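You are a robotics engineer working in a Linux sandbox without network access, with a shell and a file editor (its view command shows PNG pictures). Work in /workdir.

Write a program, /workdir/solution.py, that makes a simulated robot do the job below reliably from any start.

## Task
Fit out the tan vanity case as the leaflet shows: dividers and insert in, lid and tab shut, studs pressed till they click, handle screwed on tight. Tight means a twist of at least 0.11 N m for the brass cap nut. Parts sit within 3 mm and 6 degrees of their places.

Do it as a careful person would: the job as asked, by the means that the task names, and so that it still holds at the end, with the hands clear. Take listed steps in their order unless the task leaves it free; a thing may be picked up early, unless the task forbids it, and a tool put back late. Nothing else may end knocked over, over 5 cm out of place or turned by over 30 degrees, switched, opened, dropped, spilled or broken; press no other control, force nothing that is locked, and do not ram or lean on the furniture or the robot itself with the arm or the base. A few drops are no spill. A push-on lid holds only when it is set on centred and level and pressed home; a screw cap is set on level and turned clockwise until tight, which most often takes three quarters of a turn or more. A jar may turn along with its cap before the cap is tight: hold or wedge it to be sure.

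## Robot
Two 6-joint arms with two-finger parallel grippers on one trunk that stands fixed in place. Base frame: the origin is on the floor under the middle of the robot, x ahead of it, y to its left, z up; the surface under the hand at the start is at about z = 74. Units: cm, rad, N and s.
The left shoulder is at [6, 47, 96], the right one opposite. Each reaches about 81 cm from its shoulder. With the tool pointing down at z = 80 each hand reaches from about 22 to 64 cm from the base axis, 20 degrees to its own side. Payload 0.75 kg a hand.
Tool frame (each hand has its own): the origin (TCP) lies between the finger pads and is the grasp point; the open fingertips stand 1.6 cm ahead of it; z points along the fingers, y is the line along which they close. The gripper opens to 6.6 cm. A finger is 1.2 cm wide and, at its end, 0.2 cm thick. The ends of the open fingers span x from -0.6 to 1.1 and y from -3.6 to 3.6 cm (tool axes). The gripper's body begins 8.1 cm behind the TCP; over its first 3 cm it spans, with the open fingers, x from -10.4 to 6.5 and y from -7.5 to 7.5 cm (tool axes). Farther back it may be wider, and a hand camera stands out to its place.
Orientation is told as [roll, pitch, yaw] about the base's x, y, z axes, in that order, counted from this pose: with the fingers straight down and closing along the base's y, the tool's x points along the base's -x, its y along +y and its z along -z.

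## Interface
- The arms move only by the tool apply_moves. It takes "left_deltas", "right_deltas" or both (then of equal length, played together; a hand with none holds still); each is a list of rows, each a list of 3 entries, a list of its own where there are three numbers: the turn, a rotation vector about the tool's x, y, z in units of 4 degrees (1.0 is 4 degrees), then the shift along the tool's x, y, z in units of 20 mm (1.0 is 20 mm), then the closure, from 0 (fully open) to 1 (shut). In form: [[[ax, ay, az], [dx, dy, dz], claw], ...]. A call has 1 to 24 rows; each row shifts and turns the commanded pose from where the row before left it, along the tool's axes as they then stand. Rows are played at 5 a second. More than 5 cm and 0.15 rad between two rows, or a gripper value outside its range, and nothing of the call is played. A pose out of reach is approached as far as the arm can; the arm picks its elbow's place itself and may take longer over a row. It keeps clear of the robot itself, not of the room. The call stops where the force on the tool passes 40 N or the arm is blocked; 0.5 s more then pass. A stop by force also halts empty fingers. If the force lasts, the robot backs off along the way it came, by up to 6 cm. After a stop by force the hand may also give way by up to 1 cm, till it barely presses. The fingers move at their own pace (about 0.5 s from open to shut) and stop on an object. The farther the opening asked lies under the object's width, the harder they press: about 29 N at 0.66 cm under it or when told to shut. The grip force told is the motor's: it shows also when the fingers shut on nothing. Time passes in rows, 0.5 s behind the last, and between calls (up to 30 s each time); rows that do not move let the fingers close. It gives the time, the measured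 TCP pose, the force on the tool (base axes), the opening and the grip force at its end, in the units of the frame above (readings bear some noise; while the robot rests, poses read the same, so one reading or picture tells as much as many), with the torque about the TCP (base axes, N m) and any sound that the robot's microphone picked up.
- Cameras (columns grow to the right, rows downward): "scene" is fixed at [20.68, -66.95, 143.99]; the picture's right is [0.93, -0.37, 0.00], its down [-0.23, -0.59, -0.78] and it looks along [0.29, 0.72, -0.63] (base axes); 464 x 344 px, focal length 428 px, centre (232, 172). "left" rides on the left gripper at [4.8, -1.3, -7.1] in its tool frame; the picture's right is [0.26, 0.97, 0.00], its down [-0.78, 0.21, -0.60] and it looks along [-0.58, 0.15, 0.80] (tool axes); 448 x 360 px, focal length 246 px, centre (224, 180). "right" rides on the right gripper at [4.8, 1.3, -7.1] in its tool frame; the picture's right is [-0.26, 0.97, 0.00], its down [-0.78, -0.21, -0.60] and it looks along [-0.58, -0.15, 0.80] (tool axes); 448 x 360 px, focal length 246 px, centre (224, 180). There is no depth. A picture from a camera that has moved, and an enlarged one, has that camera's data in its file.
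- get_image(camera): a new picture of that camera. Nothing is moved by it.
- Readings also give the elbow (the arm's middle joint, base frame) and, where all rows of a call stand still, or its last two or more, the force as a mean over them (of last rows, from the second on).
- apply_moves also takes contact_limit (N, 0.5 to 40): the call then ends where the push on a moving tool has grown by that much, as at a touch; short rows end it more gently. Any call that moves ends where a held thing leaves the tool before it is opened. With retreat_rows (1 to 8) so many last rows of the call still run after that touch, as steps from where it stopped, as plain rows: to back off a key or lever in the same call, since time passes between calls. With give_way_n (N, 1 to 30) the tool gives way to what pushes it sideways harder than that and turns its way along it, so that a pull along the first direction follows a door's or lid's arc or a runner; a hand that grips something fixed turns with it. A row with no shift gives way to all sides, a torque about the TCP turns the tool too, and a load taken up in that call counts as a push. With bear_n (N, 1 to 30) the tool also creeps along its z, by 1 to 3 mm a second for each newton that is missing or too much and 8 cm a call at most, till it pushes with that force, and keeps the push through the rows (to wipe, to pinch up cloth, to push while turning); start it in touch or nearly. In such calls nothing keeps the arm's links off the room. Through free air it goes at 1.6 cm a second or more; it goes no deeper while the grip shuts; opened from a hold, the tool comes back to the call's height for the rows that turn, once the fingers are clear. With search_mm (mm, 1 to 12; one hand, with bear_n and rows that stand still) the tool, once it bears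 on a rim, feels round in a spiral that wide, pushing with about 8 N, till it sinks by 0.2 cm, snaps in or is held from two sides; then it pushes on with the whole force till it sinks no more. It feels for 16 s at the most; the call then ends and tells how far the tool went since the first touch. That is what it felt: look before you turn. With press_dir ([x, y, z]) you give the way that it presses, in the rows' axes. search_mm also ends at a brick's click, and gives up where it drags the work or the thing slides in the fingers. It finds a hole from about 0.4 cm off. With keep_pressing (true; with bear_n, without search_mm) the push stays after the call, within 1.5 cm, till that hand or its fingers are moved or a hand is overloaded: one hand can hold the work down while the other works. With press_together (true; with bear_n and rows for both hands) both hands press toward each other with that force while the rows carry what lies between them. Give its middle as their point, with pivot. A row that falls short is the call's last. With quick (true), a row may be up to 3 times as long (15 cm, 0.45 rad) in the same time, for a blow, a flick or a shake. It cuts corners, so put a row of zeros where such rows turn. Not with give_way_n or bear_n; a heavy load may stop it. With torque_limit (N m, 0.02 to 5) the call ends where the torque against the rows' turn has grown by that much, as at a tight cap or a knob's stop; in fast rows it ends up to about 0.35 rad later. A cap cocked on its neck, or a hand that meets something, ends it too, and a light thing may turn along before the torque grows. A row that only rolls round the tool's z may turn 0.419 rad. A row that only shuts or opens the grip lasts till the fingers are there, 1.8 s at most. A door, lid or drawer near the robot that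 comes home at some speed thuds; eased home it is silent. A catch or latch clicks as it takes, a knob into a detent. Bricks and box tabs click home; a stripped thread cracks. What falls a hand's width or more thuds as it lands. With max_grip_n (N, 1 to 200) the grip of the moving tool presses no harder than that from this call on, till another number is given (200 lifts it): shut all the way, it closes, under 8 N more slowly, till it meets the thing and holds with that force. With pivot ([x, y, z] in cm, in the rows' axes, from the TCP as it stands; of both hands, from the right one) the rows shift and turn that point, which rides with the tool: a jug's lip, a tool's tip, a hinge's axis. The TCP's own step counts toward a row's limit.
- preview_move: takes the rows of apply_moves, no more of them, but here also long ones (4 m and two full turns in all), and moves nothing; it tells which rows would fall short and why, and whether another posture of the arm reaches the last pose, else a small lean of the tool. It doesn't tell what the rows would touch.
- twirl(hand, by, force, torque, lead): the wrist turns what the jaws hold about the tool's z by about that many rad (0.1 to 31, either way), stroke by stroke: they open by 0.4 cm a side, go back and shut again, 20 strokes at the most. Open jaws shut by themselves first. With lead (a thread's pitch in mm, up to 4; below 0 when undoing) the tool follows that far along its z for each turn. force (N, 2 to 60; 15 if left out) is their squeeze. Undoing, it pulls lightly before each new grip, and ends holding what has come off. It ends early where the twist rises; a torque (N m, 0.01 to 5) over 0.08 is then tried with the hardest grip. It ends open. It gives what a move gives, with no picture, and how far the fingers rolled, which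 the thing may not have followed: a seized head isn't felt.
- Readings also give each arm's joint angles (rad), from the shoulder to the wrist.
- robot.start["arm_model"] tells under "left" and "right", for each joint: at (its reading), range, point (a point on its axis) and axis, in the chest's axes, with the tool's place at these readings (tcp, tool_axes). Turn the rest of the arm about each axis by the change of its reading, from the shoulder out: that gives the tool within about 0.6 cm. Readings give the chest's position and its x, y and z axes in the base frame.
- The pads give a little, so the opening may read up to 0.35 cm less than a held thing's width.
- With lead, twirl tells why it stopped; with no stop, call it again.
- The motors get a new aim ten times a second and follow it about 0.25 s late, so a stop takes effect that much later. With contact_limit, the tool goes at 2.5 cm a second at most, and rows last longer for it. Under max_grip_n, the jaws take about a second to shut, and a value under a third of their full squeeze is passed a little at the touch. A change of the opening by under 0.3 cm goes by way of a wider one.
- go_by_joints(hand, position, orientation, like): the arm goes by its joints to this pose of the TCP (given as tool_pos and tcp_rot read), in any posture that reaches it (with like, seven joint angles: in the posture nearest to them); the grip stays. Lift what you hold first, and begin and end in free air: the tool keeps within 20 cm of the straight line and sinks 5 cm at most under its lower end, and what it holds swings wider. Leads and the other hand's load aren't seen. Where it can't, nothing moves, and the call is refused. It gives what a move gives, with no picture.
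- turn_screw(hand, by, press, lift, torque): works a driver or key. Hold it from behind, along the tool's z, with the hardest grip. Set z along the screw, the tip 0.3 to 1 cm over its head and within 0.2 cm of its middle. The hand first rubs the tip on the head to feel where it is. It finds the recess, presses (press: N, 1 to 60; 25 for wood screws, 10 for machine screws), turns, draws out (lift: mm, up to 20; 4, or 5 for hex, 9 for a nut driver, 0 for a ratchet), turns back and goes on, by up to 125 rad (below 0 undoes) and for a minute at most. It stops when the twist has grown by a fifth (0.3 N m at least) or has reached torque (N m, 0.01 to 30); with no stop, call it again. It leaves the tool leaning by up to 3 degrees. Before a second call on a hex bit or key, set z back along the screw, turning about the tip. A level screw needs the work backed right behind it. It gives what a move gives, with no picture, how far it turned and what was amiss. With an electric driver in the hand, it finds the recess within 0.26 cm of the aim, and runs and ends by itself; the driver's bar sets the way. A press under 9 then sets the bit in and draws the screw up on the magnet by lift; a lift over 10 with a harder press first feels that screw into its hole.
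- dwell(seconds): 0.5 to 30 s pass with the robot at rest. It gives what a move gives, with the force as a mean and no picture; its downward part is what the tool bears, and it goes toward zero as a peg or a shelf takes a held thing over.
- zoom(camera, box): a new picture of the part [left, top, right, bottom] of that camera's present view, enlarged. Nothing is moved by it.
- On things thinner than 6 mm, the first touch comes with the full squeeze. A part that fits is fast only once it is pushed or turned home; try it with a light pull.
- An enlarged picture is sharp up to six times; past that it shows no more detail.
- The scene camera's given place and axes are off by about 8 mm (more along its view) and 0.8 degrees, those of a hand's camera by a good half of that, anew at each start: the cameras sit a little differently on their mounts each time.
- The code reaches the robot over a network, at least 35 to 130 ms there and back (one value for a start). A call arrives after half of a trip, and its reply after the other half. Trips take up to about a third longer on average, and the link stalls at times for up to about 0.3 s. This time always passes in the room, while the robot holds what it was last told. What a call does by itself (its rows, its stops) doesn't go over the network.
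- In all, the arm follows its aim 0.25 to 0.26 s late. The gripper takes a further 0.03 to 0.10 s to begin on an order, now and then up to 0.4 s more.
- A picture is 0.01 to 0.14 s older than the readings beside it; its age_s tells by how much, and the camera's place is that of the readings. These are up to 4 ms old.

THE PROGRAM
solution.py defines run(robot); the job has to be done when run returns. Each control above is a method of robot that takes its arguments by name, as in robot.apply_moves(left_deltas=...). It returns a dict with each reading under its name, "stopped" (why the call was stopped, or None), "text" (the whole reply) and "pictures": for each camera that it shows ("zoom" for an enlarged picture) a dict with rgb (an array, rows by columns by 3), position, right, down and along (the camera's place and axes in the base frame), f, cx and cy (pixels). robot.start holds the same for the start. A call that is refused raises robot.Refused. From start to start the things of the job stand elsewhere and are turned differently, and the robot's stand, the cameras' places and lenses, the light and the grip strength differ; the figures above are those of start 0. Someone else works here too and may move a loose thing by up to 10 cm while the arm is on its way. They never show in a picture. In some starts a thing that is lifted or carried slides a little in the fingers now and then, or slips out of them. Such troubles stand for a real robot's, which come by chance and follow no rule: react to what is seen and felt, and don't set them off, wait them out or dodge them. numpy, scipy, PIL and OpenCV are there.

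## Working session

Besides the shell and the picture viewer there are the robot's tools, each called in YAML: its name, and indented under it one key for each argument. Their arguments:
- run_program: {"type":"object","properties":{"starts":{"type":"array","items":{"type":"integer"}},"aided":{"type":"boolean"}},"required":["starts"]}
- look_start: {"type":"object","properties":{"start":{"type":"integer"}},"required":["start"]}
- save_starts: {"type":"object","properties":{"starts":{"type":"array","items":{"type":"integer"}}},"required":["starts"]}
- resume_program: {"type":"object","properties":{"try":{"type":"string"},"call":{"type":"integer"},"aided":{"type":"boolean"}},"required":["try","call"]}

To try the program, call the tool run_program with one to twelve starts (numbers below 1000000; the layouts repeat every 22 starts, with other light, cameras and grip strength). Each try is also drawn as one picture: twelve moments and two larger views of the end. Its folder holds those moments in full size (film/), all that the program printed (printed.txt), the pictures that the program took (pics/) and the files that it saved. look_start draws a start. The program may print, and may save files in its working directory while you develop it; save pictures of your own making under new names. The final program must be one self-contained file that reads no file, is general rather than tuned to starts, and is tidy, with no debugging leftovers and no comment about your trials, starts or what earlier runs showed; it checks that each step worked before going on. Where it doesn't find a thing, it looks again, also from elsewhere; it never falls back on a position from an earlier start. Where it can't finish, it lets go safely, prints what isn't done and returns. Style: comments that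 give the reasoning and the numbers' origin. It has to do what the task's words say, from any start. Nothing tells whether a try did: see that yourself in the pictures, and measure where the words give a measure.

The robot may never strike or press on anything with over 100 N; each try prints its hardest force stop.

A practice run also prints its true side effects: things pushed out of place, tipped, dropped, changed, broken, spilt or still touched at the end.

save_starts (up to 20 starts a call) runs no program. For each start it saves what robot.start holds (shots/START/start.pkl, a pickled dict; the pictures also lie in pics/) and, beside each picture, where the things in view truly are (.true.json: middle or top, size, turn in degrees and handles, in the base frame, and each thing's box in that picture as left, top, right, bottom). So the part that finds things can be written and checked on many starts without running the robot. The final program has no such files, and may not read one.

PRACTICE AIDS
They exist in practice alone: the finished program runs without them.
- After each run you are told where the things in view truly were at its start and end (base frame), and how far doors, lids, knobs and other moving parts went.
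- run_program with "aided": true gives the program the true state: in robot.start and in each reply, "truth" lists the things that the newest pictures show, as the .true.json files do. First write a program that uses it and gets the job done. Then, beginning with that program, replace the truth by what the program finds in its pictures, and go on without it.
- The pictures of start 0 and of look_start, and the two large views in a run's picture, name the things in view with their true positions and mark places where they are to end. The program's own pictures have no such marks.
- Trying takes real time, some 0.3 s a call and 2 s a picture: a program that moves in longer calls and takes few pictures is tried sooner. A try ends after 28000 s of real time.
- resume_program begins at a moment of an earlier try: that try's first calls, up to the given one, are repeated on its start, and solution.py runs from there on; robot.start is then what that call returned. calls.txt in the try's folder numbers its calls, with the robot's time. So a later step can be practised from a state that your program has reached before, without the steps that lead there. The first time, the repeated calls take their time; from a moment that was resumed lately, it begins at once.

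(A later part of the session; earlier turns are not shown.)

run_program:
  starts: [23,24,26,27,28,29,30,31,32,33]
  aided: true

```text
start 23: the program ran to its end; ended at 1350 s after 832 calls; force stops 0; side effects: none; picture: runs/032_start23/film.png
truly, at the start (base frame, cm): tan vanity case middle [45.5, 17.0, 77.9], turned 0.0 degrees; long divider middle [34.1, 35.4, 76.8], turned 12.0 degrees; short divider middle [35.0, 31.1, 76.8], turned 12.0 degrees; cream jewellery insert middle [29.2, 17.8, 75.3], turned -93.0 degrees; leather handle middle [47.7, 36.1, 75.5], turned 106.0 degrees; brass handle collar middle [45.9, 6.2, 74.3], turned -87.0 degrees; brass handle collar middle [62.1, -6.8, 74.3], turned 107.0 degrees; brass cap nut middle [38.4, 7.7, 75.0], turned -131.0 degrees; brass cap nut middle [36.8, 2.5, 74.9], turned -6.0 degrees; brass corner stud middle [43.1, -17.9, 74.8], turned -157.0 degrees; brass corner stud middle [41.6, 2.9, 74.8], turned 7.0 degrees; brass corner stud middle [23.3, 2.4, 74.8], turned 166.0 degrees; brass corner stud middle [64.0, 13.7, 74.8], turned 123.0 degrees; closing tab middle [45.5, 26.2, 94.7], turned to 85.0 degrees (shut 0.0, open 100.0); vanity case lid middle [45.5, 24.5, 87.1], turned to 102.0 degrees (shut 0.0, open 102.0); fittings board middle [40.5, -4.5, 74.5], turned -90.0 degrees
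truly, at the end (base frame, cm): tan vanity case middle [47.5, 24.3, 77.9], turned -160.0 degrees; leather handle middle [47.5, 24.4, 85.4], turned 20.0 degrees; brass handle collar middle [42.0, 22.3, 83.6], turned -130.0 degrees; brass handle collar middle [53.2, 26.3, 83.6], turned -175.0 degrees; brass cap nut middle [53.2, 26.4, 85.3], turned -120.0 degrees; brass cap nut middle [41.9, 22.3, 85.3], turned -120.0 degrees; brass corner stud middle [41.9, 17.9, 83.5], turned -16.0 degrees; brass corner stud middle [56.0, 23.0, 83.5], turned 28.0 degrees; brass corner stud middle [53.2, 30.7, 83.5], turned -144.0 degrees; brass corner stud middle [39.1, 25.6, 83.5], turned 143.0 degrees; trough lid middle [27.5, -40.8, 75.2], turned -90.0 degrees; closing tab middle [45.6, 29.7, 80.8], turned to 0.0 degrees (shut 0.0, open 100.0); divider stand middle [34.6, 33.3, 75.0], turned -78.0 degrees; brown oil bottle middle [30.8, 53.3, 77.3], turned -90.0 degrees; white paint trough middle [28.7, -29.5, 75.5], turned -90.0 degrees; roller base middle [41.2, -43.0, 78.0], turned -90.0 degrees
truly, parts that move: closing tab turns from 0 (shut) to 100 (open) degrees: 85 at the start, 0 to 100 on the way, 0 at the end; vanity case lid turns from 0 (shut) to 102 (open) degrees: 102 at the start, -0 to 102 on the way, -0 at the end

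start 24: the program ran to its end; ended at 1329 s after 805 calls; force stops 0; side effects: none; picture: runs/032_start24/film.png
truly, at the start (base frame, cm): tan vanity case middle [53.7, 24.3, 77.9], turned 171.0 degrees; long divider middle [46.6, 52.6, 76.8], turned -12.0 degrees; short divider middle [45.7, 48.3, 76.8], turned -12.0 degrees; cream jewellery insert middle [36.3, 17.7, 75.3], turned -87.0 degrees; leather handle middle [35.5, 41.1, 75.5], turned -176.0 degrees; brass handle collar middle [42.1, -14.1, 74.3], turned 0.0 degrees; brass handle collar middle [35.6, -10.8, 74.3], turned -170.0 degrees; brass cap nut middle [59.4, -5.4, 75.0], turned -53.0 degrees; brass cap nut middle [47.7, -12.1, 75.0], turned 6.0 degrees; brass corner stud middle [52.6, 37.7, 74.8], turned 116.0 degrees; closing tab middle [52.3, 15.2, 94.7], turned to 85.0 degrees (shut 0.0, open 100.0); fittings board middle [45.5, 0.5, 74.5], turned -90.0 degrees; vanity case lid middle [52.6, 16.9, 87.1], turned to 102.0 degrees (shut 0.0, open 102.0); roller cheek middle [48.5, -18.5, 76.3], turned -90.0 degrees; white paint trough middle [33.7, -24.5, 75.5], turned -90.0 degrees; roller cheek middle [48.5, -25.5, 76.3], turned -90.0 degrees
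truly, at the end (base frame, cm): tan vanity case middle [48.6, 29.9, 77.9], turned 131.0 degrees; leather handle middle [48.7, 29.9, 85.4], turned 132.0 degrees; brass handle collar middle [44.7, 34.3, 83.6], turned 133.0 degrees; brass handle collar middle [52.7, 25.4, 83.6], turned -161.0 degrees; brass cap nut middle [44.7, 34.4, 85.3], turned 97.0 degrees; brass cap nut middle [52.6, 25.4, 85.3], turned 99.0 degrees; brass corner stud middle [46.8, 38.3, 83.5], turned -173.0 degrees; brass corner stud middle [50.5, 21.6, 83.5], turned -160.0 degrees; vanity case lid middle [48.6, 29.9, 82.5], turned to -0.0 degrees (shut 0.0, open 102.0); trough lid middle [32.5, -35.8, 75.2], turned -90.0 degrees; red thumb nut middle [31.0, -51.5, 74.7], turned -90.0 degrees; black bearing keeper middle [39.5, -51.8, 75.8], turned -90.0 degrees; brown oil bottle middle [35.8, 58.3, 77.3], turned -90.0 degrees; white paint trough middle [33.7, -24.5, 75.5], turned -90.0 degrees; roller base middle [46.2, -38.0, 78.0], turned -90.0 degrees; red thumb nut middle [31.0, -58.5, 74.7], turned -90.0 degrees
truly, parts that move: closing tab turns from 0 (shut) to 100 (open) degrees: 85 at the start, 0 to 100 on the way, 0 at the end; vanity case lid turns from 0 (shut) to 102 (open) degrees: 102 at the start, -0 to 102 on the way, -0 at the end

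start 26: the program ran to its end; ended at 1575 s after 941 calls; force stops 0; side effects: none; picture: runs/032_start26/film.png
truly, at the start (base frame, cm): tan vanity case middle [42.4, 1.6, 77.9], turned 77.0 degrees; long divider middle [47.1, 22.8, 76.8], turned 2.0 degrees; short divider middle [47.3, 18.4, 76.8], turned 2.0 degrees; cream jewellery insert middle [28.4, -5.0, 75.3], turned -90.0 degrees; leather handle middle [30.3, 18.1, 75.5], turned -104.0 degrees; brass handle collar middle [59.5, -9.4, 74.3], turned 157.0 degrees; brass handle collar middle [28.4, -35.0, 74.3], turned -88.0 degrees; brass cap nut middle [54.0, -7.4, 75.0], turned -47.0 degrees; brass cap nut middle [24.3, -16.1, 75.0], turned 20.0 degrees; brass corner stud middle [63.3, -15.5, 74.8], turned 121.0 degrees; brass corner stud middle [30.7, -16.9, 74.8], turned 179.0 degrees; brass corner stud middle [37.4, -13.8, 74.8], turned -72.0 degrees; closing tab middle [33.4, 3.6, 94.7], turned to 85.0 degrees (shut 0.0, open 100.0); vanity case lid middle [35.1, 3.3, 87.1], turned to 102.0 degrees (shut 0.0, open 102.0); divider stand middle [47.2, 20.6, 75.0], turned -88.0 degrees; brown oil bottle middle [30.8, 33.3, 77.3], turned -90.0 degrees
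truly, at the end (base frame, cm): tan vanity case middle [28.3, 18.1, 77.9], turned 96.0 degrees; cream jewellery insert middle [34.6, -1.5, 75.3], turned 0.0 degrees; leather handle middle [28.3, 18.0, 85.4], turned -84.0 degrees; brass handle collar middle [27.7, 24.0, 83.6], turned 132.0 degrees; brass cap nut middle [27.7, 24.0, 85.3], turned 71.0 degrees; brass cap nut middle [28.9, 12.1, 85.3], turned 74.0 degrees; brass corner stud middle [23.5, 25.1, 83.5], turned 157.0 degrees; brass corner stud middle [24.9, 10.2, 83.5], turned -144.0 degrees; brass corner stud middle [31.6, 25.9, 83.5], turned -176.0 degrees; white cleaner bottle middle [30.8, 39.3, 77.7], turned -90.0 degrees; brown oil bottle middle [30.8, 33.3, 77.3], turned -90.0 degrees; horsehair brush middle [27.8, 45.3, 75.5], turned -88.0 degrees; grey suede eraser middle [24.8, 36.3, 75.5], turned -94.0 degrees; white paint trough middle [28.7, -49.5, 75.5], turned -90.0 degrees; vanity case lid middle [28.3, 18.1, 82.5], turned to -0.0 degrees (shut 0.0, open 102.0); roller cheek middle [43.5, -43.5, 76.3], turned -90.0 degrees
truly, parts that move: closing tab turns from 0 (shut) to 100 (open) degrees: 85 at the start, 0 to 100 on the way, 0 at the end; vanity case lid turns from 0 (shut) to 102 (open) degrees: 102 at the start, -0 to 102 on the way, -0 at the end

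start 27: the program ran to its end; ended at 1232 s after 754 calls; force stops 0; side effects: none; picture: runs/032_start27/film.png
truly, at the start (base frame, cm): tan vanity case middle [44.9, 18.1, 77.9], turned 84.0 degrees; long divider middle [47.1, 39.4, 76.8], turned 2.0 degrees; short divider middle [47.3, 35.0, 76.8], turned 2.0 degrees; cream jewellery insert middle [30.6, 9.2, 75.3], turned -100.0 degrees; leather handle middle [30.7, 29.3, 75.5], turned -60.0 degrees; brass handle collar middle [58.9, 6.9, 74.3], turned -120.0 degrees; brass handle collar middle [36.9, -14.5, 75.3], turned -136.0 degrees; brass cap nut middle [45.6, -12.4, 76.0], turned -23.0 degrees; brass cap nut middle [59.3, -21.5, 75.0], turned -102.0 degrees; brass corner stud middle [63.3, -13.0, 74.8], turned 66.0 degrees; brass corner stud middle [39.9, -0.3, 74.8], turned 6.0 degrees; brass corner stud middle [42.5, 5.5, 74.8], turned 170.0 degrees; closing tab middle [35.7, 19.1, 94.7], turned to 85.0 degrees (shut 0.0, open 100.0); vanity case lid middle [37.4, 19.0, 87.1], turned to 102.0 degrees (shut 0.0, open 102.0); fittings board middle [46.0, -10.2, 74.5], turned -84.0 degrees; roller cheek middle [43.5, -28.5, 76.3], turned -90.0 degrees
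truly, at the end (base frame, cm): tan vanity case middle [47.7, 24.1, 77.9], turned 172.0 degrees; leather handle middle [47.7, 24.1, 85.4], turned -8.0 degrees; brass handle collar middle [41.8, 25.0, 83.6], turned -75.0 degrees; brass cap nut middle [53.6, 23.3, 85.3], turned -14.0 degrees; brass cap nut middle [41.7, 24.9, 85.3], turned 26.0 degrees; brass corner stud middle [39.7, 21.1, 83.5], turned 149.0 degrees; brass corner stud middle [40.8, 29.2, 83.5], turned -1.0 degrees; brass corner stud middle [55.7, 27.1, 83.5], turned -77.0 degrees; brass corner stud middle [54.6, 19.0, 83.5], turned 161.0 degrees; brown oil bottle middle [30.8, 48.3, 77.3], turned -90.0 degrees; white paint trough middle [28.7, -34.5, 75.5], turned -90.0 degrees; trough lid middle [27.5, -45.8, 75.2], turned -90.0 degrees; white cleaner bottle middle [30.8, 54.3, 77.7], turned -90.0 degrees; grey suede eraser middle [24.8, 51.3, 75.5], turned -94.0 degrees; closing tab middle [48.5, 29.8, 80.8], turned to 0.0 degrees (shut 0.0, open 100.0); roller cheek middle [43.5, -35.5, 76.3], turned -90.0 degrees
truly, parts that move: closing tab turns from 0 (shut) to 100 (open) degrees: 85 at the start, 0 to 100 on the way, 0 at the end; vanity case lid turns from 0 (shut) to 102 (open) degrees: 102 at the start, -0 to 102 on the way, -0 at the end

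start 28: the program ran to its end; ended at 1489 s after 925 calls; force stops 0; side effects: none; picture: runs/032_start28/film.png
truly, at the start (base frame, cm): tan vanity case middle [52.3, 15.9, 77.9], turned 134.0 degrees; long divider middle [52.0, 35.5, 76.8], turned -35.0 degrees; short divider middle [49.5, 31.9, 76.8], turned -35.0 degrees; cream jewellery insert middle [27.2, 20.6, 75.3], turned -90.0 degrees; leather handle middle [30.0, 38.5, 75.5], turned 152.0 degrees; brass handle collar middle [28.5, -5.1, 74.3], turned 65.0 degrees; brass handle collar middle [37.6, 8.1, 74.3], turned -26.0 degrees; brass cap nut middle [39.1, -1.9, 76.0], turned 140.0 degrees; brass cap nut middle [31.4, 7.6, 75.0], turned -169.0 degrees; brass corner stud middle [57.5, 2.8, 74.8], turned 106.0 degrees; brass corner stud middle [36.3, -11.8, 74.8], turned 149.0 degrees; brass corner stud middle [36.2, 14.8, 74.8], turned 170.0 degrees; closing tab middle [45.7, 9.5, 94.7], turned to 85.0 degrees (shut 0.0, open 100.0); vanity case lid middle [47.0, 10.7, 87.1], turned to 102.0 degrees (shut 0.0, open 102.0); fittings board middle [40.5, -4.5, 74.5], turned -90.0 degrees; roller cheek middle [43.5, -23.5, 76.3], turned -90.0 degrees
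truly, at the end (base frame, cm): tan vanity case middle [46.1, 22.4, 77.9], turned 151.0 degrees; leather handle middle [46.2, 22.4, 85.4], turned 151.0 degrees; brass handle collar middle [40.9, 25.3, 83.6], turned 129.0 degrees; brass handle collar middle [51.4, 19.6, 83.6], turned 4.0 degrees; brass cap nut middle [40.9, 25.3, 85.3], turned 101.0 degrees; brass cap nut middle [51.4, 19.6, 85.3], turned 177.0 degrees; brass corner stud middle [50.8, 15.2, 83.5], turned -23.0 degrees; brass corner stud middle [41.5, 29.6, 83.5], turned 138.0 degrees; brass corner stud middle [54.7, 22.4, 83.5], turned -158.0 degrees; trough lid middle [27.5, -40.8, 75.2], turned -90.0 degrees; brown oil bottle middle [30.8, 53.3, 77.3], turned -90.0 degrees; white paint trough middle [28.7, -29.5, 75.5], turned -90.0 degrees; roller base middle [41.2, -43.0, 78.0], turned -90.0 degrees; vanity case lid middle [46.1, 22.4, 82.5], turned to -0.0 degrees (shut 0.0, open 102.0); closing tab middle [48.9, 27.5, 80.8], turned to 0.0 degrees (shut 0.0, open 100.0); roller cheek middle [43.5, -30.5, 76.3], turned -90.0 degrees
truly, parts that move: closing tab turns from 0 (shut) to 100 (open) degrees: 85 at the start, 0 to 100 on the way, 0 at the end; vanity case lid turns from 0 (shut) to 102 (open) degrees: 102 at the start, 0 to 102 on the way, -0 at the end

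start 29: the program ran to its end; ended at 1123 s after 732 calls; force stops 0; side effects: none; picture: runs/032_start29/film.png
truly, at the start (base frame, cm): tan vanity case middle [61.5, 14.4, 77.9], turned 98.0 degrees; long divider middle [56.2, 43.0, 76.8], turned -38.0 degrees; short divider middle [53.5, 39.5, 76.8], turned -38.0 degrees; cream jewellery insert middle [32.4, 9.7, 75.3], turned -90.0 degrees; leather handle middle [37.4, 31.6, 75.5], turned -68.0 degrees; brass handle collar middle [49.1, -12.2, 75.1], turned -69.0 degrees; brass handle collar middle [41.7, 9.8, 74.3], turned 4.0 degrees; brass cap nut middle [50.2, 11.1, 75.0], turned -139.0 degrees; brass cap nut middle [50.7, -18.4, 75.0], turned 101.0 degrees; brass corner stud middle [32.9, -1.8, 74.8], turned -122.0 degrees; brass corner stud middle [39.5, -18.5, 74.8], turned -111.0 degrees; brass corner stud middle [47.6, 18.1, 74.8], turned 145.0 degrees; brass corner stud middle [40.9, 4.7, 74.8], turned -86.0 degrees; closing tab middle [52.4, 13.1, 94.7], turned to 85.0 degrees (shut 0.0, open 100.0); vanity case lid middle [54.1, 13.3, 87.1], turned to 102.0 degrees (shut 0.0, open 102.0); roller cheek middle [48.5, -23.5, 76.3], turned -90.0 degrees
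truly, at the end (base frame, cm): tan vanity case middle [49.6, 29.1, 77.9], turned 142.0 degrees; leather handle middle [49.6, 29.2, 85.4], turned -38.0 degrees; brass handle collar middle [45.0, 32.8, 83.6], turned 133.0 degrees; brass handle collar middle [54.3, 25.5, 83.6], turned 25.0 degrees; brass cap nut middle [54.3, 25.4, 85.3], turned -126.0 degrees; brass cap nut middle [44.9, 32.8, 85.3], turned -159.0 degrees; brass corner stud middle [46.2, 37.0, 83.5], turned -70.0 degrees; brass corner stud middle [41.2, 30.5, 83.5], turned -89.0 degrees; brass corner stud middle [58.0, 27.7, 83.5], turned 137.0 degrees; brass corner stud middle [53.0, 21.3, 83.5], turned -64.0 degrees; trough lid middle [32.5, -40.8, 75.2], turned -90.0 degrees; vanity case lid middle [49.6, 29.1, 82.5], turned to -0.0 degrees (shut 0.0, open 102.0); white paint trough middle [33.7, -29.5, 75.5], turned -90.0 degrees; closing tab middle [53.1, 33.7, 80.8], turned to 0.0 degrees (shut 0.0, open 100.0); grey suede eraser middle [29.8, 56.3, 75.5], turned -94.0 degrees; red thumb nut middle [31.0, -56.5, 74.7], turned -90.0 degrees
truly, parts that move: closing tab turns from 0 (shut) to 100 (open) degrees: 85 at the start, 0 to 100 on the way, 0 at the end; vanity case lid turns from 0 (shut) to 102 (open) degrees: 102 at the start, -0 to 102 on the way, -0 at the end

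start 30: the program ran to its end; ended at 1584 s after 1015 calls; force stops 0; side effects: none; picture: runs/032_start30/film.png
truly, at the start (base frame, cm): tan vanity case middle [41.7, 7.8, 77.9], turned -81.0 degrees; long divider middle [42.9, 33.7, 76.8], turned -27.0 degrees; short divider middle [41.0, 29.8, 76.8], turned -27.0 degrees; cream jewellery insert middle [27.5, 2.4, 75.3], turned -94.0 degrees; leather handle middle [33.3, 21.4, 75.5], turned 0.0 degrees; brass handle collar middle [29.8, -21.9, 74.3], turned -21.0 degrees; brass handle collar middle [23.0, -15.8, 74.3], turned 174.0 degrees; brass cap nut middle [57.6, -1.7, 75.0], turned 11.0 degrees; brass cap nut middle [42.7, -17.5, 76.0], turned -10.0 degrees; brass corner stud middle [51.6, 17.4, 74.8], turned -118.0 degrees; brass corner stud middle [52.2, -23.9, 74.8], turned -9.0 degrees; brass corner stud middle [55.7, -6.3, 74.8], turned 158.0 degrees; brass corner stud middle [55.9, -17.0, 74.8], turned -154.0 degrees; closing tab middle [50.8, 9.3, 94.7], turned to 85.0 degrees (shut 0.0, open 100.0); vanity case lid middle [49.1, 9.0, 87.1], turned to 102.0 degrees (shut 0.0, open 102.0); divider stand middle [42.0, 31.7, 75.0], turned -117.0 degrees
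truly, at the end (base frame, cm): tan vanity case middle [36.3, 20.2, 77.9], turned 153.0 degrees; leather handle middle [36.4, 20.2, 85.4], turned -27.0 degrees; brass handle collar middle [31.0, 22.9, 83.6], turned -47.0 degrees; brass handle collar middle [41.6, 17.5, 83.6], turned 58.0 degrees; brass cap nut middle [41.7, 17.5, 85.3], turned -53.0 degrees; brass cap nut middle [31.0, 23.0, 85.3], turned 77.0 degrees; brass corner stud middle [44.9, 20.4, 83.5], turned -115.0 degrees; brass corner stud middle [27.8, 20.1, 83.5], turned -36.0 degrees; brass corner stud middle [31.6, 27.3, 83.5], turned -152.0 degrees; brown oil bottle middle [30.8, 43.3, 77.3], turned -90.0 degrees; white cleaner bottle middle [30.8, 49.3, 77.7], turned -90.0 degrees; closing tab middle [39.0, 25.4, 80.8], turned to 0.0 degrees (shut 0.0, open 100.0); white paint trough middle [28.7, -39.5, 75.5], turned -90.0 degrees; grey suede eraser middle [24.8, 46.3, 75.5], turned -94.0 degrees; vanity case lid middle [36.3, 20.2, 82.5], turned to -0.0 degrees (shut 0.0, open 102.0); roller cheek middle [43.5, -40.5, 76.3], turned -90.0 degrees
truly, parts that move: closing tab turns from 0 (shut) to 100 (open) degrees: 85 at the start, 0 to 100 on the way, 0 at the end; vanity case lid turns from 0 (shut) to 102 (open) degrees: 102 at the start, -0 to 102 on the way, -0 at the end

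start 31: the program ran to its end; ended at 1202 s after 759 calls; force stops 0; side effects: none; picture: runs/032_start31/film.png
truly, at the start (base frame, cm): tan vanity case middle [51.2, 23.0, 77.9], turned 13.0 degrees; long divider middle [50.4, 48.4, 76.8], turned -17.0 degrees; short divider middle [49.1, 44.2, 76.8], turned -17.0 degrees; cream jewellery insert middle [32.1, 20.1, 75.3], turned -87.0 degrees; leather handle middle [43.9, 36.6, 75.5], turned -165.0 degrees; brass handle collar middle [29.0, -4.2, 74.3], turned 164.0 degrees; brass handle collar middle [68.1, 16.0, 74.3], turned 144.0 degrees; brass cap nut middle [30.9, 5.1, 75.0], turned -108.0 degrees; brass cap nut middle [59.7, -2.6, 75.0], turned -148.0 degrees; brass corner stud middle [33.0, -14.6, 74.8], turned -102.0 degrees; brass corner stud middle [52.1, 13.1, 74.8], turned 104.0 degrees; brass corner stud middle [27.3, 3.1, 74.8], turned -170.0 degrees; brass corner stud middle [40.3, 12.3, 74.8], turned 49.0 degrees; closing tab middle [49.1, 32.0, 94.7], turned to 85.0 degrees (shut 0.0, open 100.0); vanity case lid middle [49.5, 30.3, 87.1], turned to 102.0 degrees (shut 0.0, open 102.0); fittings board middle [45.5, 0.5, 74.5], turned -90.0 degrees
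truly, at the end (base frame, cm): tan vanity case middle [50.2, 27.6, 77.9], turned -159.0 degrees; leather handle middle [50.2, 27.6, 85.4], turned -160.0 degrees; brass handle collar middle [44.6, 25.5, 83.6], turned 147.0 degrees; brass handle collar middle [55.8, 29.7, 83.6], turned -153.0 degrees; brass cap nut middle [55.8, 29.7, 85.3], turned -98.0 degrees; brass cap nut middle [44.6, 25.5, 85.3], turned 179.0 degrees; brass corner stud middle [44.6, 21.2, 83.5], turned -50.0 degrees; brass corner stud middle [41.7, 28.9, 83.5], turned 154.0 degrees; brass corner stud middle [58.6, 26.4, 83.5], turned -59.0 degrees; trough lid middle [32.5, -35.8, 75.2], turned -90.0 degrees; closing tab middle [48.2, 33.0, 80.8], turned to 0.0 degrees (shut 0.0, open 100.0); red thumb nut middle [31.0, -51.5, 74.7], turned -90.0 degrees; vanity case lid middle [50.2, 27.6, 82.5], turned to -0.0 degrees (shut 0.0, open 102.0); black bearing keeper middle [39.5, -51.8, 75.8], turned -90.0 degrees; white paint trough middle [33.7, -24.5, 75.5], turned -90.0 degrees; roller base middle [46.2, -38.0, 78.0], turned -90.0 degrees
truly, parts that move: closing tab turns from 0 (shut) to 100 (open) degrees: 85 at the start, 0 to 100 on the way, 0 at the end; vanity case lid turns from 0 (shut) to 102 (open) degrees: 102 at the start, -0 to 102 on the way, -0 at the end

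start 32: the program ran to its end; ended at 1187 s after 763 calls; force stops 0; side effects: none; picture: runs/032_start32/film.png
truly, at the start (base frame, cm): tan vanity case middle [54.3, 18.0, 77.9], turned 8.0 degrees; long divider middle [54.5, 40.9, 76.8], turned 23.0 degrees; short divider middle [56.2, 36.9, 76.8], turned 23.0 degrees; cream jewellery insert middle [28.5, 16.5, 75.3], turned -80.0 degrees; leather handle middle [35.9, 40.4, 75.5], turned -37.0 degrees; brass handle collar middle [45.4, 4.4, 74.3], turned 155.0 degrees; brass handle collar middle [39.6, 13.5, 74.3], turned -179.0 degrees; brass cap nut middle [26.9, -10.1, 75.0], turned -102.0 degrees; brass corner stud middle [40.6, 21.9, 74.8], turned -164.0 degrees; brass corner stud middle [42.9, -19.0, 74.8], turned 8.0 degrees; brass corner stud middle [55.6, 2.2, 74.8], turned -175.0 degrees; closing tab middle [53.0, 27.1, 94.7], turned to 85.0 degrees (shut 0.0, open 100.0); vanity case lid middle [53.3, 25.4, 87.1], turned to 102.0 degrees (shut 0.0, open 102.0); fittings board middle [40.5, -4.5, 74.5], turned -90.0 degrees; roller cheek middle [43.5, -23.5, 76.3], turned -90.0 degrees; white paint trough middle [28.7, -29.5, 75.5], turned -90.0 degrees
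truly, at the end (base frame, cm): tan vanity case middle [46.7, 22.8, 77.9], turned -35.0 degrees; leather handle middle [46.7, 22.8, 85.4], turned -35.0 degrees; brass handle collar middle [51.7, 19.3, 83.6], turned -179.0 degrees; brass cap nut middle [51.6, 19.4, 85.3], turned -117.0 degrees; brass corner stud middle [50.5, 15.2, 83.5], turned 120.0 degrees; brass corner stud middle [64.6, 4.1, 74.7], turned 123.0 degrees; trough lid middle [27.5, -40.8, 75.2], turned -90.0 degrees; brown oil bottle middle [30.8, 53.3, 77.3], turned -90.0 degrees; white paint trough middle [28.7, -29.5, 75.5], turned -90.0 degrees; roller base middle [41.2, -43.0, 78.0], turned -90.0 degrees; roller cheek middle [43.5, -30.5, 76.3], turned -90.0 degrees; vanity case lid middle [46.7, 22.8, 82.5], turned to -0.0 degrees (shut 0.0, open 102.0); white cleaner bottle middle [30.8, 59.3, 77.7], turned -90.0 degrees; grey suede eraser middle [24.8, 56.3, 75.5], turned -94.0 degrees; black bearing keeper middle [34.5, -56.8, 75.8], turned -90.0 degrees; red thumb nut middle [26.0, -56.5, 74.7], turned -90.0 degrees
truly, parts that move: closing tab turns from 0 (shut) to 100 (open) degrees: 85 at the start, 0 to 100 on the way, 0 at the end; vanity case lid turns from 0 (shut) to 102 (open) degrees: 102 at the start, -0 to 102 on the way, -0 at the end

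start 33: the program ran to its end; ended at 2733 s after 1552 calls; force stops 0; side effects: none; picture: runs/032_start33/film.png
truly, at the start (base frame, cm): tan vanity case middle [43.6, 23.5, 77.9], turned -94.0 degrees; long divider middle [41.6, 55.2, 76.8], turned -31.0 degrees; short divider middle [39.3, 51.4, 76.8], turned -31.0 degrees; cream jewellery insert middle [29.4, 23.0, 75.3], turned -92.0 degrees; leather handle middle [38.6, 44.4, 75.5], turned -3.0 degrees; brass handle collar middle [52.6, 36.4, 74.3], turned 148.0 degrees; brass handle collar middle [54.8, 24.5, 74.3], turned -156.0 degrees; brass cap nut middle [39.9, 0.4, 76.0], turned 87.0 degrees; brass cap nut middle [23.7, 6.8, 75.0], turned -138.0 degrees; brass corner stud middle [43.4, -6.9, 74.8], turned -13.0 degrees; brass corner stud middle [59.0, 13.8, 74.8], turned 174.0 degrees; brass corner stud middle [44.6, 38.1, 74.8], turned 88.0 degrees; brass corner stud middle [64.1, 13.6, 74.8], turned 90.0 degrees; closing tab middle [52.8, 22.8, 94.7], turned to 85.0 degrees (shut 0.0, open 100.0); vanity case lid middle [51.1, 22.9, 87.1], turned to 102.0 degrees (shut 0.0, open 102.0); fittings board middle [41.7, 1.2, 74.5], turned -94.0 degrees
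truly, at the end (base frame, cm): tan vanity case middle [44.7, 26.0, 77.9], turned -99.0 degrees; leather handle middle [44.8, 25.9, 85.4], turned -99.0 degrees; brass handle collar middle [45.6, 31.9, 83.6], turned 139.0 degrees; brass handle collar middle [43.9, 20.0, 83.6], turned 171.0 degrees; brass cap nut middle [43.9, 20.0, 85.3], turned 67.0 degrees; brass cap nut middle [45.6, 31.9, 85.3], turned -100.0 degrees; brass corner stud middle [26.0, -4.3, 74.8], turned -91.0 degrees; brass corner stud middle [57.7, 5.4, 74.8], turned 150.0 degrees; brass corner stud middle [41.8, 34.0, 83.5], turned 79.0 degrees; closing tab middle [39.1, 26.8, 80.8], turned to 0.0 degrees (shut 0.0, open 100.0); black bearing keeper middle [34.5, -46.8, 75.8], turned -90.0 degrees; vanity case lid middle [44.7, 26.0, 82.5], turned to -0.0 degrees (shut 0.0, open 102.0); red thumb nut middle [26.0, -46.5, 74.7], turned -90.0 degrees; trough lid middle [27.5, -30.8, 75.2], turned -90.0 degrees; black bearing keeper middle [34.5, -53.2, 75.8], turned -90.0 degrees; roller base middle [41.2, -33.0, 78.0], turned -90.0 degrees
truly, parts that move: closing tab turns from 0 (shut) to 100 (open) degrees: 85 at the start, 0 to 100 on the way, 0 at the end; vanity case lid turns from 0 (shut) to 102 (open) degrees: 102 at the start, -0 to 102 on the way, -0 at the end
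```

```bash
cd /workdir; tools/sum 032 | cut -c1-260
```

```text
-- 032_start23 #832 1350s end cpu 91 pecks 11 relays 4
-- 032_start24 #805 1328s end cpu 103 pecks 8 relays 4
#404 stud 4: the right hand can't get a view there
#409 stud 4: the right hand can't get a view there
#409 stud 4: the right hand can't get a view there
#409 stud 4: the right hand can't get a view there
#409 #409 727s FAILED stud 4
#622 #622 1078s !! stopped in row 11 (left hand): the torque grew by the amount asked; the commanded pose is now the measured one 
-- 032_start26 #941 1575s end cpu 95 pecks 10 relays 7
#227 the insert: the insert caught on the way in
#233 the insert: the left hand can't get a view there
#237 the insert: the left hand can't get a view there
#241 the insert: the left hand can't get a view there
#241 #241 425s FAILED the insert
-- 032_start27 #754 1232s end cpu 86 pecks 10 relays 3
-- 032_start28 #925 1489s end cpu 107 pecks 9 relays 7
#309 stud 3: the stud is not where it was
#446 stud 4: the fingers shut to 0.00 cm, not on the stud
#464 stud 4: the fingers shut to 0.00 cm, not on the stud
#488 stud 4: the fingers shut to 0.00 cm, not on the stud
#513 stud 4: the fingers shut to 0.00 cm, not on the stud
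#513 #513 897s FAILED stud 4
#756 cap nut 1: the cap nut did not get tight
#904 #904 1461s !! stopped in row 3 (left hand): the torque grew by the amount asked; the commanded pose is now the measured one 
#909 #909 1467s !! stopped in row 3 (left hand): the torque grew by the amount asked; the commanded pose is now the measured one 
-- 032_start29 #732 1123s end cpu 75 pecks 9 relays 3
-- 032_start30 #1015 1584s end cpu 80 pecks 10 relays 8
#797 cap nut 1: the cap nut did not get tight
-- 032_start31 #759 1202s end cpu 83 pecks 10 relays 2
-- 032_start32 #763 1187s end cpu 80 pecks 8 relays 3
#344 stud 3: the stud is not where it was
#420 stud 4: neither hand can take the stud
#424 stud 4: neither hand can take the stud
#428 stud 4: neither hand can take the stud
#432 stud 4: neither hand can take the stud
#432 #432 712s FAILED stud 4
-- 032_start33 #1552 2733s end cpu 147 pecks 7 relays 33
#417 stud 3: the stud can't be taken as it must be held
#530 stud 3: the stud can't be taken as it must be held
#640 stud 3: the stud can't be taken as it must be held
#758 stud 3: the stud can't be taken as it must be held
#762 #762 1361s FAILED stud 3
#874 stud 4: the stud can't be taken as it must be held
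#979 stud 4: the stud can't be taken as it must be held
#1090 stud 4: the stud can't be taken as it must be held
#1211 stud 4: the stud can't be taken as it must be held
#1215 #1215 2213s FAILED stud 4
#1368 #1368 2459s !! stopped in row 9 (left hand): the held thing left the tool; the commanded pose is now the measured one 
#1375 cap nut 1: the fingers missed the cap nut
#1444 #1444 2570s !! stopped in row 3 (left hand): the torque grew by the amount asked; the commanded pose is now the measured one 
```

```bash
cd /workdir; F='settle|dip |case 0|hold '; echo 24; tools/o 032_start24 370 410 | grep -Ev "$F" | cut -c1-220; echo 28; tools/o 032_start28 300 470 | grep -Ev "$F|peck|press|sits" | cut -c1-220
```

```text
24
#374 645s !! snap
#374 645s peck -0.59 [-1.33 -0.05 -5.83 0.32 1.02 0.24] [-2.9, 1.2, 5.5]
#381 656s sits [0.63 0.64] [0.12 -0.24 -0.39] 0.71 S[46.25 38.15 83.46] y43.3 t1 (true [46.8 37.9 83.5] y-172.0 t0)
#381 656s ===== 10 stud 4 cpu 81
#386 669s confirm 0.15 S[46.24 -54.45 75.18] y-68.5 t151 (true [46.8 37.9 83.5] y-172.0 t0)
#386 669s there []
#390 677s confirm 0.16 S[36.86 -58.03 75.73] y-89.9 t118 (true [46.8 37.9 83.5] y-172.0 t0)
#390 677s there []
#404 716s confirm 0.05 S[20.32 -37.06 74.41] y0.0 t0 (true [46.8 37.9 83.5] y-172.0 t0)
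#404 716s there []
stud 4: the right hand can't get a view there
#409 727s confirm 0.12 S[47.67 -54.39 74.96] y4.9 t144 (true [46.8 37.9 83.5] y-172.0 t0)
#409 727s there []
stud 4: the right hand can't get a view there
stud 4: the right hand can't get a view there
stud 4: the right hand can't get a view there
#409 727s FAILED stud 4
#410 732s ===== 11 collar 1 cpu 93
28
#300 519s ===== 9 stud 3 cpu 68
#305 530s confirm 0.64 S[36.26 -11.47 74.81] y-0.0 t1 (true [36.3 -11.8 74.8] y149.0 t0)
#305 530s there [np.float64(0.64)] S[36.27 -11.47 74.8] y-0.0 t1 (true [36.3 -11.8 74.8] y149.0 t0)
#305 530s fetch 2.42 20.00
#307 540s missed 0.72 [0.48 1.58 13.83 -3.53 -0.1 3.49]
#309 541s hover 0.00 [0 0.02 -0 -0 -0 -0] S[36.27 -11.47 74.8] y-0.0 t1 (true [57.5 2.8 74.8] y106.0 t0)
stud 3: the stud is not where it was
#313 548s confirm 0.65 S[57.33 3.25 74.82] y-0.1 t1 (true [57.5 2.8 74.8] y106.0 t0)
#313 548s there [np.float64(0.66)] S[57.33 3.25 74.82] y0.0 t0 (true [57.5 2.8 74.8] y106.0 t0)
#313 548s fetch 2.63 30.00
#315 552s hover 0.53 [-0.43 -0.01 -0.1 -0.04 -0.1 -0] S[57.29 3.25 74.8] y0.0 t0 (true [57.5 2.8 74.8] y106.0 t0)
#322 560s grip 1.27
#333 575s !! snap
#340 585s ===== 10 stud 4 cpu 71
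#345 598s confirm 0.00 S[36.26 -11.4 74.8] y-0.0 t1 (true [41.5 28.5 83.5] y142.0 t0)
#345 598s there []
#357 624s confirm 0.51 S[42.06 -13.42 74.57] y0.0 t0 (true [42.1 -13.8 74.8] y-28.0 t180)
#357 624s there [np.float64(0.53)] S[42.07 -13.42 74.84] y-120.1 t179 (true [42.1 -13.8 74.8] y-28.0 t180)
#357 624s fetch inf False
#357 624s relay right 23.27 [26 4 75.67] 165.00 170.00
#359 629s hover 0.44 [0.19 0.59 0.04 0 -0.06 -0] S[42.09 -13.36 74.85] y-120.1 t179 (true [42.1 -13.8 74.8] y-28.0 t180)
#366 637s grip 1.27
#384 674s confirm 0.58 S[25.87 3.8 74.71] y29.1 t163 (true [26 3.6 74.8] y122.0 t163)
#384 674s there [np.float64(0.58)] S[25.87 3.79 74.7] y29.1 t163 (true [26 3.6 74.8] y122.0 t163)
#384 674s fetch inf False
#384 674s relay right 22.80 [26 4 75.67] 165.00 170.00
#388 689s hover 0.48 [0.12 0.68 0.11 0.03 -0.07 0.01] S[25.88 3.86 74.71] y40.6 t163 (true [26 3.6 74.8] y122.0 t163)
#394 696s grip 1.27
#410 723s confirm 0.56 S[25.73 3.81 74.67] y180.0 t163 (true [25.9 3.6 74.8] y82.0 t163)
#410 723s there [np.float64(0.55)] S[25.73 3.81 74.67] y180.0 t163 (true [25.9 3.6 74.8] y82.0 t163)
#410 723s fetch inf False
#410 723s relay left 22.77 [26 4 75.67] 165.00 170.00
#412 727s hover 0.48 [0.1 0.06 0.15 0.02 0.01 -0.01] S[25.74 3.81 74.68] y2.6 t163 (true [25.9 3.6 74.8] y82.0 t163)
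#417 733s grip 1.27
#436 760s confirm 0.56 S[25.95 3.97 74.73] y59.9 t164 (true [26.1 3.8 74.8] y139.0 t163)
#436 760s there [np.float64(0.56)] S[25.95 3.97 74.73] y-117.6 t164 (true [26.1 3.8 74.8] y139.0 t163)
#436 760s fetch inf False
#436 760s relay left 20.32 [30 26 75.02] 105.00 140.00
#438 764s hover 0.53 [0.15 -0.14 -0.02 0.09 0.08 -0.03] S[25.97 3.96 74.73] y61.5 t164 (true [26.1 3.8 74.8] y139.0 t163)
#446 772s grip 0.00
stud 4: the fingers shut to 0.00 cm, not on the stud
#453 783s confirm 0.59 S[25.94 3.97 74.72] y61.4 t165 (true [26.1 3.8 74.8] y139.0 t163)
#453 783s there [np.float64(0.59)] S[25.94 3.97 74.72] y122.9 t165 (true [26.1 3.8 74.8] y139.0 t163)
#453 783s fetch inf False
#453 783s relay left 21.19 [30 26 75.02] 105.00 140.00
#454 790s missed 0.71 [-1.81 -14.04 7.34 -0.82 16.47 2.25]
#456 792s hover 0.49 [0.11 -0.18 -0.02 0.03 -0.01 -0] S[25.95 3.95 74.72] y57.3 t165 (true [26.1 3.8 74.8] y139.0 t163)
#464 799s grip 0.00
stud 4: the fingers shut to 0.00 cm, not on the stud
```

```bash
cd /workdir; tools/o 032_start28 436 466 | cut -c1-160; sed -n '1,/def dip/p' src/10_arm.py
```

```text
#436 760s confirm 0.56 S[25.95 3.97 74.73] y59.9 t164 (true [26.1 3.8 74.8] y139.0 t163)
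#436 760s there [np.float64(0.56)] S[25.95 3.97 74.73] y-117.6 t164 (true [26.1 3.8 74.8] y139.0 t163)
#436 760s fetch inf False
#436 760s relay left 20.32 [30 26 75.02] 105.00 140.00
#438 764s hover 0.53 [0.15 -0.14 -0.02 0.09 0.08 -0.03] S[25.97 3.96 74.73] y61.5 t164 (true [26.1 3.8 74.8] y139.0 t163)
#445 771s settle 4 [-4.15 -6.12 10.79 0.64 0.09 -0.04]
#446 772s grip 0.00
stud 4: the fingers shut to 0.00 cm, not on the stud
#453 783s confirm 0.59 S[25.94 3.97 74.72] y61.4 t165 (true [26.1 3.8 74.8] y139.0 t163)
#453 783s there [np.float64(0.59)] S[25.94 3.97 74.72] y122.9 t165 (true [26.1 3.8 74.8] y139.0 t163)
#453 783s fetch inf False
#453 783s relay left 21.19 [30 26 75.02] 105.00 140.00
#454 790s missed 0.71 [-1.81 -14.04 7.34 -0.82 16.47 2.25]
#456 792s hover 0.49 [0.11 -0.18 -0.02 0.03 -0.01 -0] S[25.95 3.95 74.72] y57.3 t165 (true [26.1 3.8 74.8] y139.0 t163)
#463 798s settle 4 [-3.62 -5.46 11.05 0.07 0.23 0.19]
#464 799s grip 0.00
stud 4: the fingers shut to 0.00 cm, not on the stud


# ---------------------------------------------------------------- arms

JOINTS = [0, 1, 3, 4, 5, 6]           # the third of the seven listed joints is fixed
WIDEST = 6.6
TIP = shift(0.34, 0, 1.6)             # middle of the fingertips' ends in the tool frame
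# Half the play that friction leaves between a joint and its aim, found by driving each joint slowly
# to and fro. The shoulder's is per cm of reach, since its friction grows with the load.
PLAY = np.array([2.0, 0.33, 4.5, 1.0, 1.5, 1.5]) * 1e-3
STIFFNESS = np.repeat([340, 45], 3)   # N m a rad, from the force read as an aim passes a contact
DROOP = 0.19e-3                       # the middle of the shoulder's play lies this far down, per cm of reach


class Arm:
    """One arm. q are joint angles as the motors read them; poses are where the fingertips truly are."""

    def __init__(self, robot, name):
        self.robot, self.name = robot, name
        model = robot.start["arm_model"][name]
        points = np.array(model["point"])
        self.shoulder = points[1] + robot.start["chest position"]
        self.sense = np.sign(model["axis"][0][2])       # the arms mirror each other
        self.limits = np.array(model["range"])[JOINTS]
        upper = points[3] - points[1]
        self.upper, self.fore = norm(upper), norm(points[5] - points[3])
        self.hand = norm(model["tcp"] - points[5])
        heading = rz(self.sense * model["at"][0])[:, 0]
        self.crook = np.arctan2(upper @ heading, upper[2]) - model["at"][1]
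        self.offset, self.sag, self.base = np.zeros(6), np.zeros(3), np.eye(4)
        self.read(robot.start)
        self.told_mount = inv(self.chain(self.q)[2]) @ told_camera(robot.start["pictures"][name])
        self.mount, self.fingers, self.white = self.told_mount, TIP, None
        self.resync()
        self.opening, self.heard = WIDEST, ""
        self.load, self.hold = None, None               # the thing in the fingers, and its pose in their frame

    def chain(self, q):
        """Elbow, wrist and TCP pose of the ideal arm."""
        R = rz(self.sense * q[..., 0])
        elbow = self.shoulder + self.upper * (R @ ry(q[..., 1] + self.crook))[..., 2]
        R = R @ ry(q[..., 1] + q[..., 2])
        wrist = elbow + self.fore * R[..., 2]
        R = R @ rz(self.sense * q[..., 3]) @ ry(q[..., 4]) @ rz(self.sense * q[..., 5])
        return elbow, wrist, pose(R, wrist + self.hand * R[..., 2])

    def unchain(self, T):
        """Joint angles of the ideal arm for TCP poses, elbow up; nan where they are out of reach."""
        d = T[..., :3, 3] - self.hand * T[..., :3, 2] - self.shoulder
        heading, span = np.arctan2(d[..., 1], d[..., 0]), norm(d)
        with np.errstate(invalid="ignore"):
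            rise = np.arccos((span ** 2 + self.upper ** 2 - self.fore ** 2) / (2 * span * self.upper))
            fall = np.arccos((span ** 2 + self.fore ** 2 - self.upper ** 2) / (2 * span * self.fore))
        line = np.arccos(d[..., 2] / span)
        lean, slope = line - rise - self.crook, line + np.nan_to_num(fall)
        W = np.swapaxes(rz(heading) @ ry(slope), -1, -2) @ T[..., :3, :3]
        side = np.where(W[..., 0, 2] < 0, -1, 1)        # keeps the forearm's roll within a quarter turn
        roll = np.arctan2(side * W[..., 1, 2], side * W[..., 0, 2])
        spin = np.arctan2(side * W[..., 2, 1], -side * W[..., 2, 0])
        bend = side * np.arccos(np.clip(W[..., 2, 2], -1, 1))
        s = self.sense
        return np.stack([s * heading, lean, slope - lean, s * roll, bend, s * spin], -1)

    def flex(self, q):
        """True minus read joint angles: fixed offsets, and a sag that grows with each pitch joint's lever."""
        out = np.sin(np.stack([q[..., 1] + self.crook, q[..., 1] + q[..., 2],
                               q[..., 1] + q[..., 2] + q[..., 4]], -1))
        error = self.offset + np.zeros_like(q)
        error[..., [1, 2, 4]] += self.sag * (out @ [[1, 0, 0], [0.7, 1, 0], [0.2, 0.3, 1]] - [1.3, 1, 0])
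        return error

    def tcp(self, q):
        return self.base @ self.chain(q + self.flex(q))[2]

    def tip(self, q=None):
        return self.tcp(self.q if q is None else q) @ self.fingers

    def solve(self, T):
        """Read joint angles that put the fingertips at the poses T; nan where the arm can't."""
        q = self.unchain(inv(self.base) @ T @ inv(self.fingers))
        q = q - self.flex(q - self.offset)
        low, high = self.limits[:, 0] + 0.06, self.limits[:, 1] - 0.06
        low[2] = 0.5                                    # a nearly straight elbow can't be steered
        return np.where(((q > low) & (q < high)).all(-1)[..., None], q, np.nan)

    def blend(self, q, T, joint_error, angle_error):
        """The joint angles that best agree with q and with a told TCP pose, whose position is good to 0.1 mm."""
        D = inv(T) @ self.chain(q + np.vstack([np.zeros(6), 1e-4 * np.eye(6)]))[2]
        miss = np.c_[D[:, :3, 3] / 0.01, turn_vector(D[:, :3, :3]) / angle_error]
        A = np.vstack([(miss[1:] - miss[0]).T / 1e-4, np.eye(6) / joint_error])
        return q - np.linalg.lstsq(A, np.r_[miss[0], np.zeros(6)], rcond=None)[0]

    def read(self, reply):
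        """Take in a reply. Its joints scatter by about 0.6 mrad and the tool's angles by 1.2."""
        self.reply = reply
        n = self.name
        told = pose(Rotation.from_euler("xyz", reply[n + "_tcp_rot"]).as_matrix() @ DOWN, reply[n + "_tool_pos"])
        self.q = self.blend(np.array(reply[n + "_joint angles"])[JOINTS], told, 0.6e-3, 1.2e-3)
        self.gap = reply[n + "_opening"]

    def reach(self, q):
        return norm((self.chain(q)[1] - self.shoulder)[..., :2])

    def aim_for(self, q, slack):
        """The aim that holds the joints at q, each at the place slack (-1 to 1) within its play."""
        lead = slack * PLAY
        lead[1] = (lead[1] - DROOP) * self.reach(q)
        return q + lead

    def resync(self):
        """After a stop, the robot's commanded pose is the measured one."""
        self.aim, self.command, self.slack = self.q.copy(), self.chain(self.q)[2], np.zeros(6)

    def strides(self, path):
        """Lengths of a joint path's steps at the tool, with 1 rad counted as 30 cm."""
        T = self.chain(path)[2]
        D = inv(T[:-1]) @ T[1:]
        return np.maximum(norm(D[:, :3, 3]), 30 * norm(turn_vector(D[:, :3, :3])))

    def rows(self, aims):
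        """The rows that take the commanded pose on through these joint aims."""
        rows = []
        for T in self.chain(aims)[2]:
            D = inv(self.command) @ T
            spin, way = np.round(turn_vector(D[:3, :3]) / (4 * DEG), 2), np.round(D[:3, 3] / 2, 2)
            self.command = self.command @ pose(turn(spin * 4 * DEG), way * 2)
            rows.append([spin.tolist(), way.tolist(), 1 - self.opening / WIDEST])
        self.aim = aims[-1].copy()
        return rows

    def call(self, rows, **options):
        try:
            self.read(self.robot.apply_moves(**{self.name + "_deltas": rows}, **options))
        except self.robot.Refused as refusal:
            self.resync()
            raise Setback("a move was refused: %s" % refusal)
        self.heard += str(self.reply.get("heard") or "")
        if self.reply["stopped"] or "out of reach" in self.reply["text"]:
            self.resync()
        return not self.reply["stopped"]

    def send(self, aims, **options):
        """Play joint aims, one a row. Tells whether all were played."""
        aims = np.vstack([self.aim, aims])
        splits = (self.strides(aims) / 4.1).astype(int) + 1         # a row may go 5 cm and 0.15 rad
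        aims = np.vstack([np.linspace(a, b, n + 1)[1:] for a, b, n in zip(aims, aims[1:], splits)])
        return all(self.call(self.rows(part), **options) for part in np.array_split(aims, -(-len(aims) // 24)))

    def play(self, aims, **options):
        if not self.send(aims, **options):
            raise Setback("the %s arm was stopped: %s" % (self.name, self.reply["stopped"]))

    @staticmethod
    def bounded(error):
        """So much of an aim's error as friction can explain. The rest comes from a touch, and must not add up."""
        most = np.array([8, 8, 12, 15, 15, 15]) * 1e-3
        return error.clip(-most, most)

    def aims_along(self, path, pace, fine=False):
        """Aims that follow a path of joint angles at up to pace cm a row. Each joint's aim leads it by
        its play, so that the arm keeps to the path in spite of friction. A fine move also carries on
        the error that the aim has at present, and goes in even steps; others ease in and out."""
        path = densify(np.vstack([self.q, path]))
        done = np.r_[0, np.cumsum(self.strides(path) / pace + 1e-6)]
        steps = np.ones(max(round(done[-1]), 1)) if fine else np.r_[0.5, np.ones(int(done[-1])), 0.6, 0.25]
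        marks = np.cumsum(steps) / steps.sum() * done[-1]
        trim = self.bounded(self.aim - self.aim_for(self.q, self.slack)) * fine
        aims, last = [], self.q
        for q in np.stack([np.interp(marks, done, joint) for joint in path.T], -1):
            moving = abs(q - last) > 1.5e-3
            self.slack, last = np.where(moving, np.sign(q - last), self.slack), np.where(moving, q, last)
            aims.append(self.aim_for(q, self.slack) + trim)
        return np.array(aims)

    def follow(self, path, pace=3.5):
        """A move through free air. The robot never tells its commanded pose, and rows only add to it. So what
        the move misses by corrects our idea of that pose: wholly if it is more than friction explains."""
        self.play(self.aims_along(path, pace))
        miss = self.strides(np.array([self.q, path[-1]]))[0]
        self.aim = self.aim + np.clip(miss, 0.3, 1) * (self.q - path[-1])
        self.command = self.chain(self.aim)[2]
        if miss > 0.7:
            note("missed", miss, (self.q - path[-1]) * 1e3)
            self.play(self.aims_along(path[-1:], 1.0))

    def line(self, T, start=None):
        """Joint path for a straight move of the fingertips."""
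        path = self.solve(between(self.tip() if start is None else start, T))
        if np.isnan(path[-1]).any():
            raise Setback("out of the %s arm's reach" % self.name)
        return path[~np.isnan(path[:, 0])]

    def glide(self, T, pace=0.5):
        """A short, fine, straight move."""
        self.play(self.aims_along(self.line(T), pace, fine=True))

    def jacobian(self):
        """Shift and turn of the fingertips, in base axes, for a radian of each joint."""
        return gap_between(self.tip(), self.tip(self.q + 1e-4 * np.eye(6))).T / 1e-4

    def nudge(self, T, rows=1):
        """A step of a few mm toward T. The shoulder moves in jerks, so it is left stuck in the middle of its
        play. The wrist has the least play and makes up for what the heavy joints leave; that tilts the tool
        by half a degree for 2 mm."""
        weights = 1 / np.array([0.02, 0.02, 0.1, 0.02, 0.02, 0.005])
        J, miss = self.jacobian() * weights[:, None], gap_between(self.tip(), T) * weights
        need = np.linalg.lstsq(J * [1, 0, 1, 1, 1, 1], miss, rcond=None)[0]
        need = np.linalg.lstsq(J * (abs(need) > [4e-3, 1, 2.5e-3, 0, 0, 0]), miss, rcond=None)[0].clip(-0.05, 0.05)
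        slack = np.where(abs(need) > 1.5e-3, np.sign(need), self.slack * [0.6, 0, 0.6, 1, 1, 1])
        aim = self.aim_for(self.q, self.slack)
        # Joints overshoot a little as they break loose, so the last few mrad are held back.
        aim += self.bounded(self.aim - aim) + need - 0.4 * need.clip(-4e-3, 4e-3) + 0.7 * (slack - self.slack) * PLAY
        aims = np.linspace(self.aim, aim, rows + 1)[np.r_[1:rows + 1, rows]]
        # The robot passes over changes under about 2 mm. So the shoulder's aim zigzags within its play,
        # which moves nothing.
        aims[:, 1] = self.aim_for(self.q, slack)[1] - 0.008 * (np.arange(rows, -1, -1) % 2)
        self.slack = slack
        self.play(aims)

    def close_in(self, T, attempt):
        """The shoulder joins in only if it is off by more than its jerks, and less readily each time."""
        if abs(self.solve(T)[1] - self.q[1]) > 0.006 + 0.003 * attempt:
            self.glide(T, 0.3)
        else:
            self.nudge(T)

    def settle(self, T, within=0.05, tries=8):
        for attempt in range(tries):
            if norm(gap_between(self.tip(), T) * [1, 1, 0.5, 0, 0, 4]) < within * (1 + attempt / 8):
                break
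            self.close_in(T, attempt)
        note("settle", attempt, gap_between(T, self.tip()) * [10, 10, 10, 57, 57, 57])

    def dip(self, T, depth):
```

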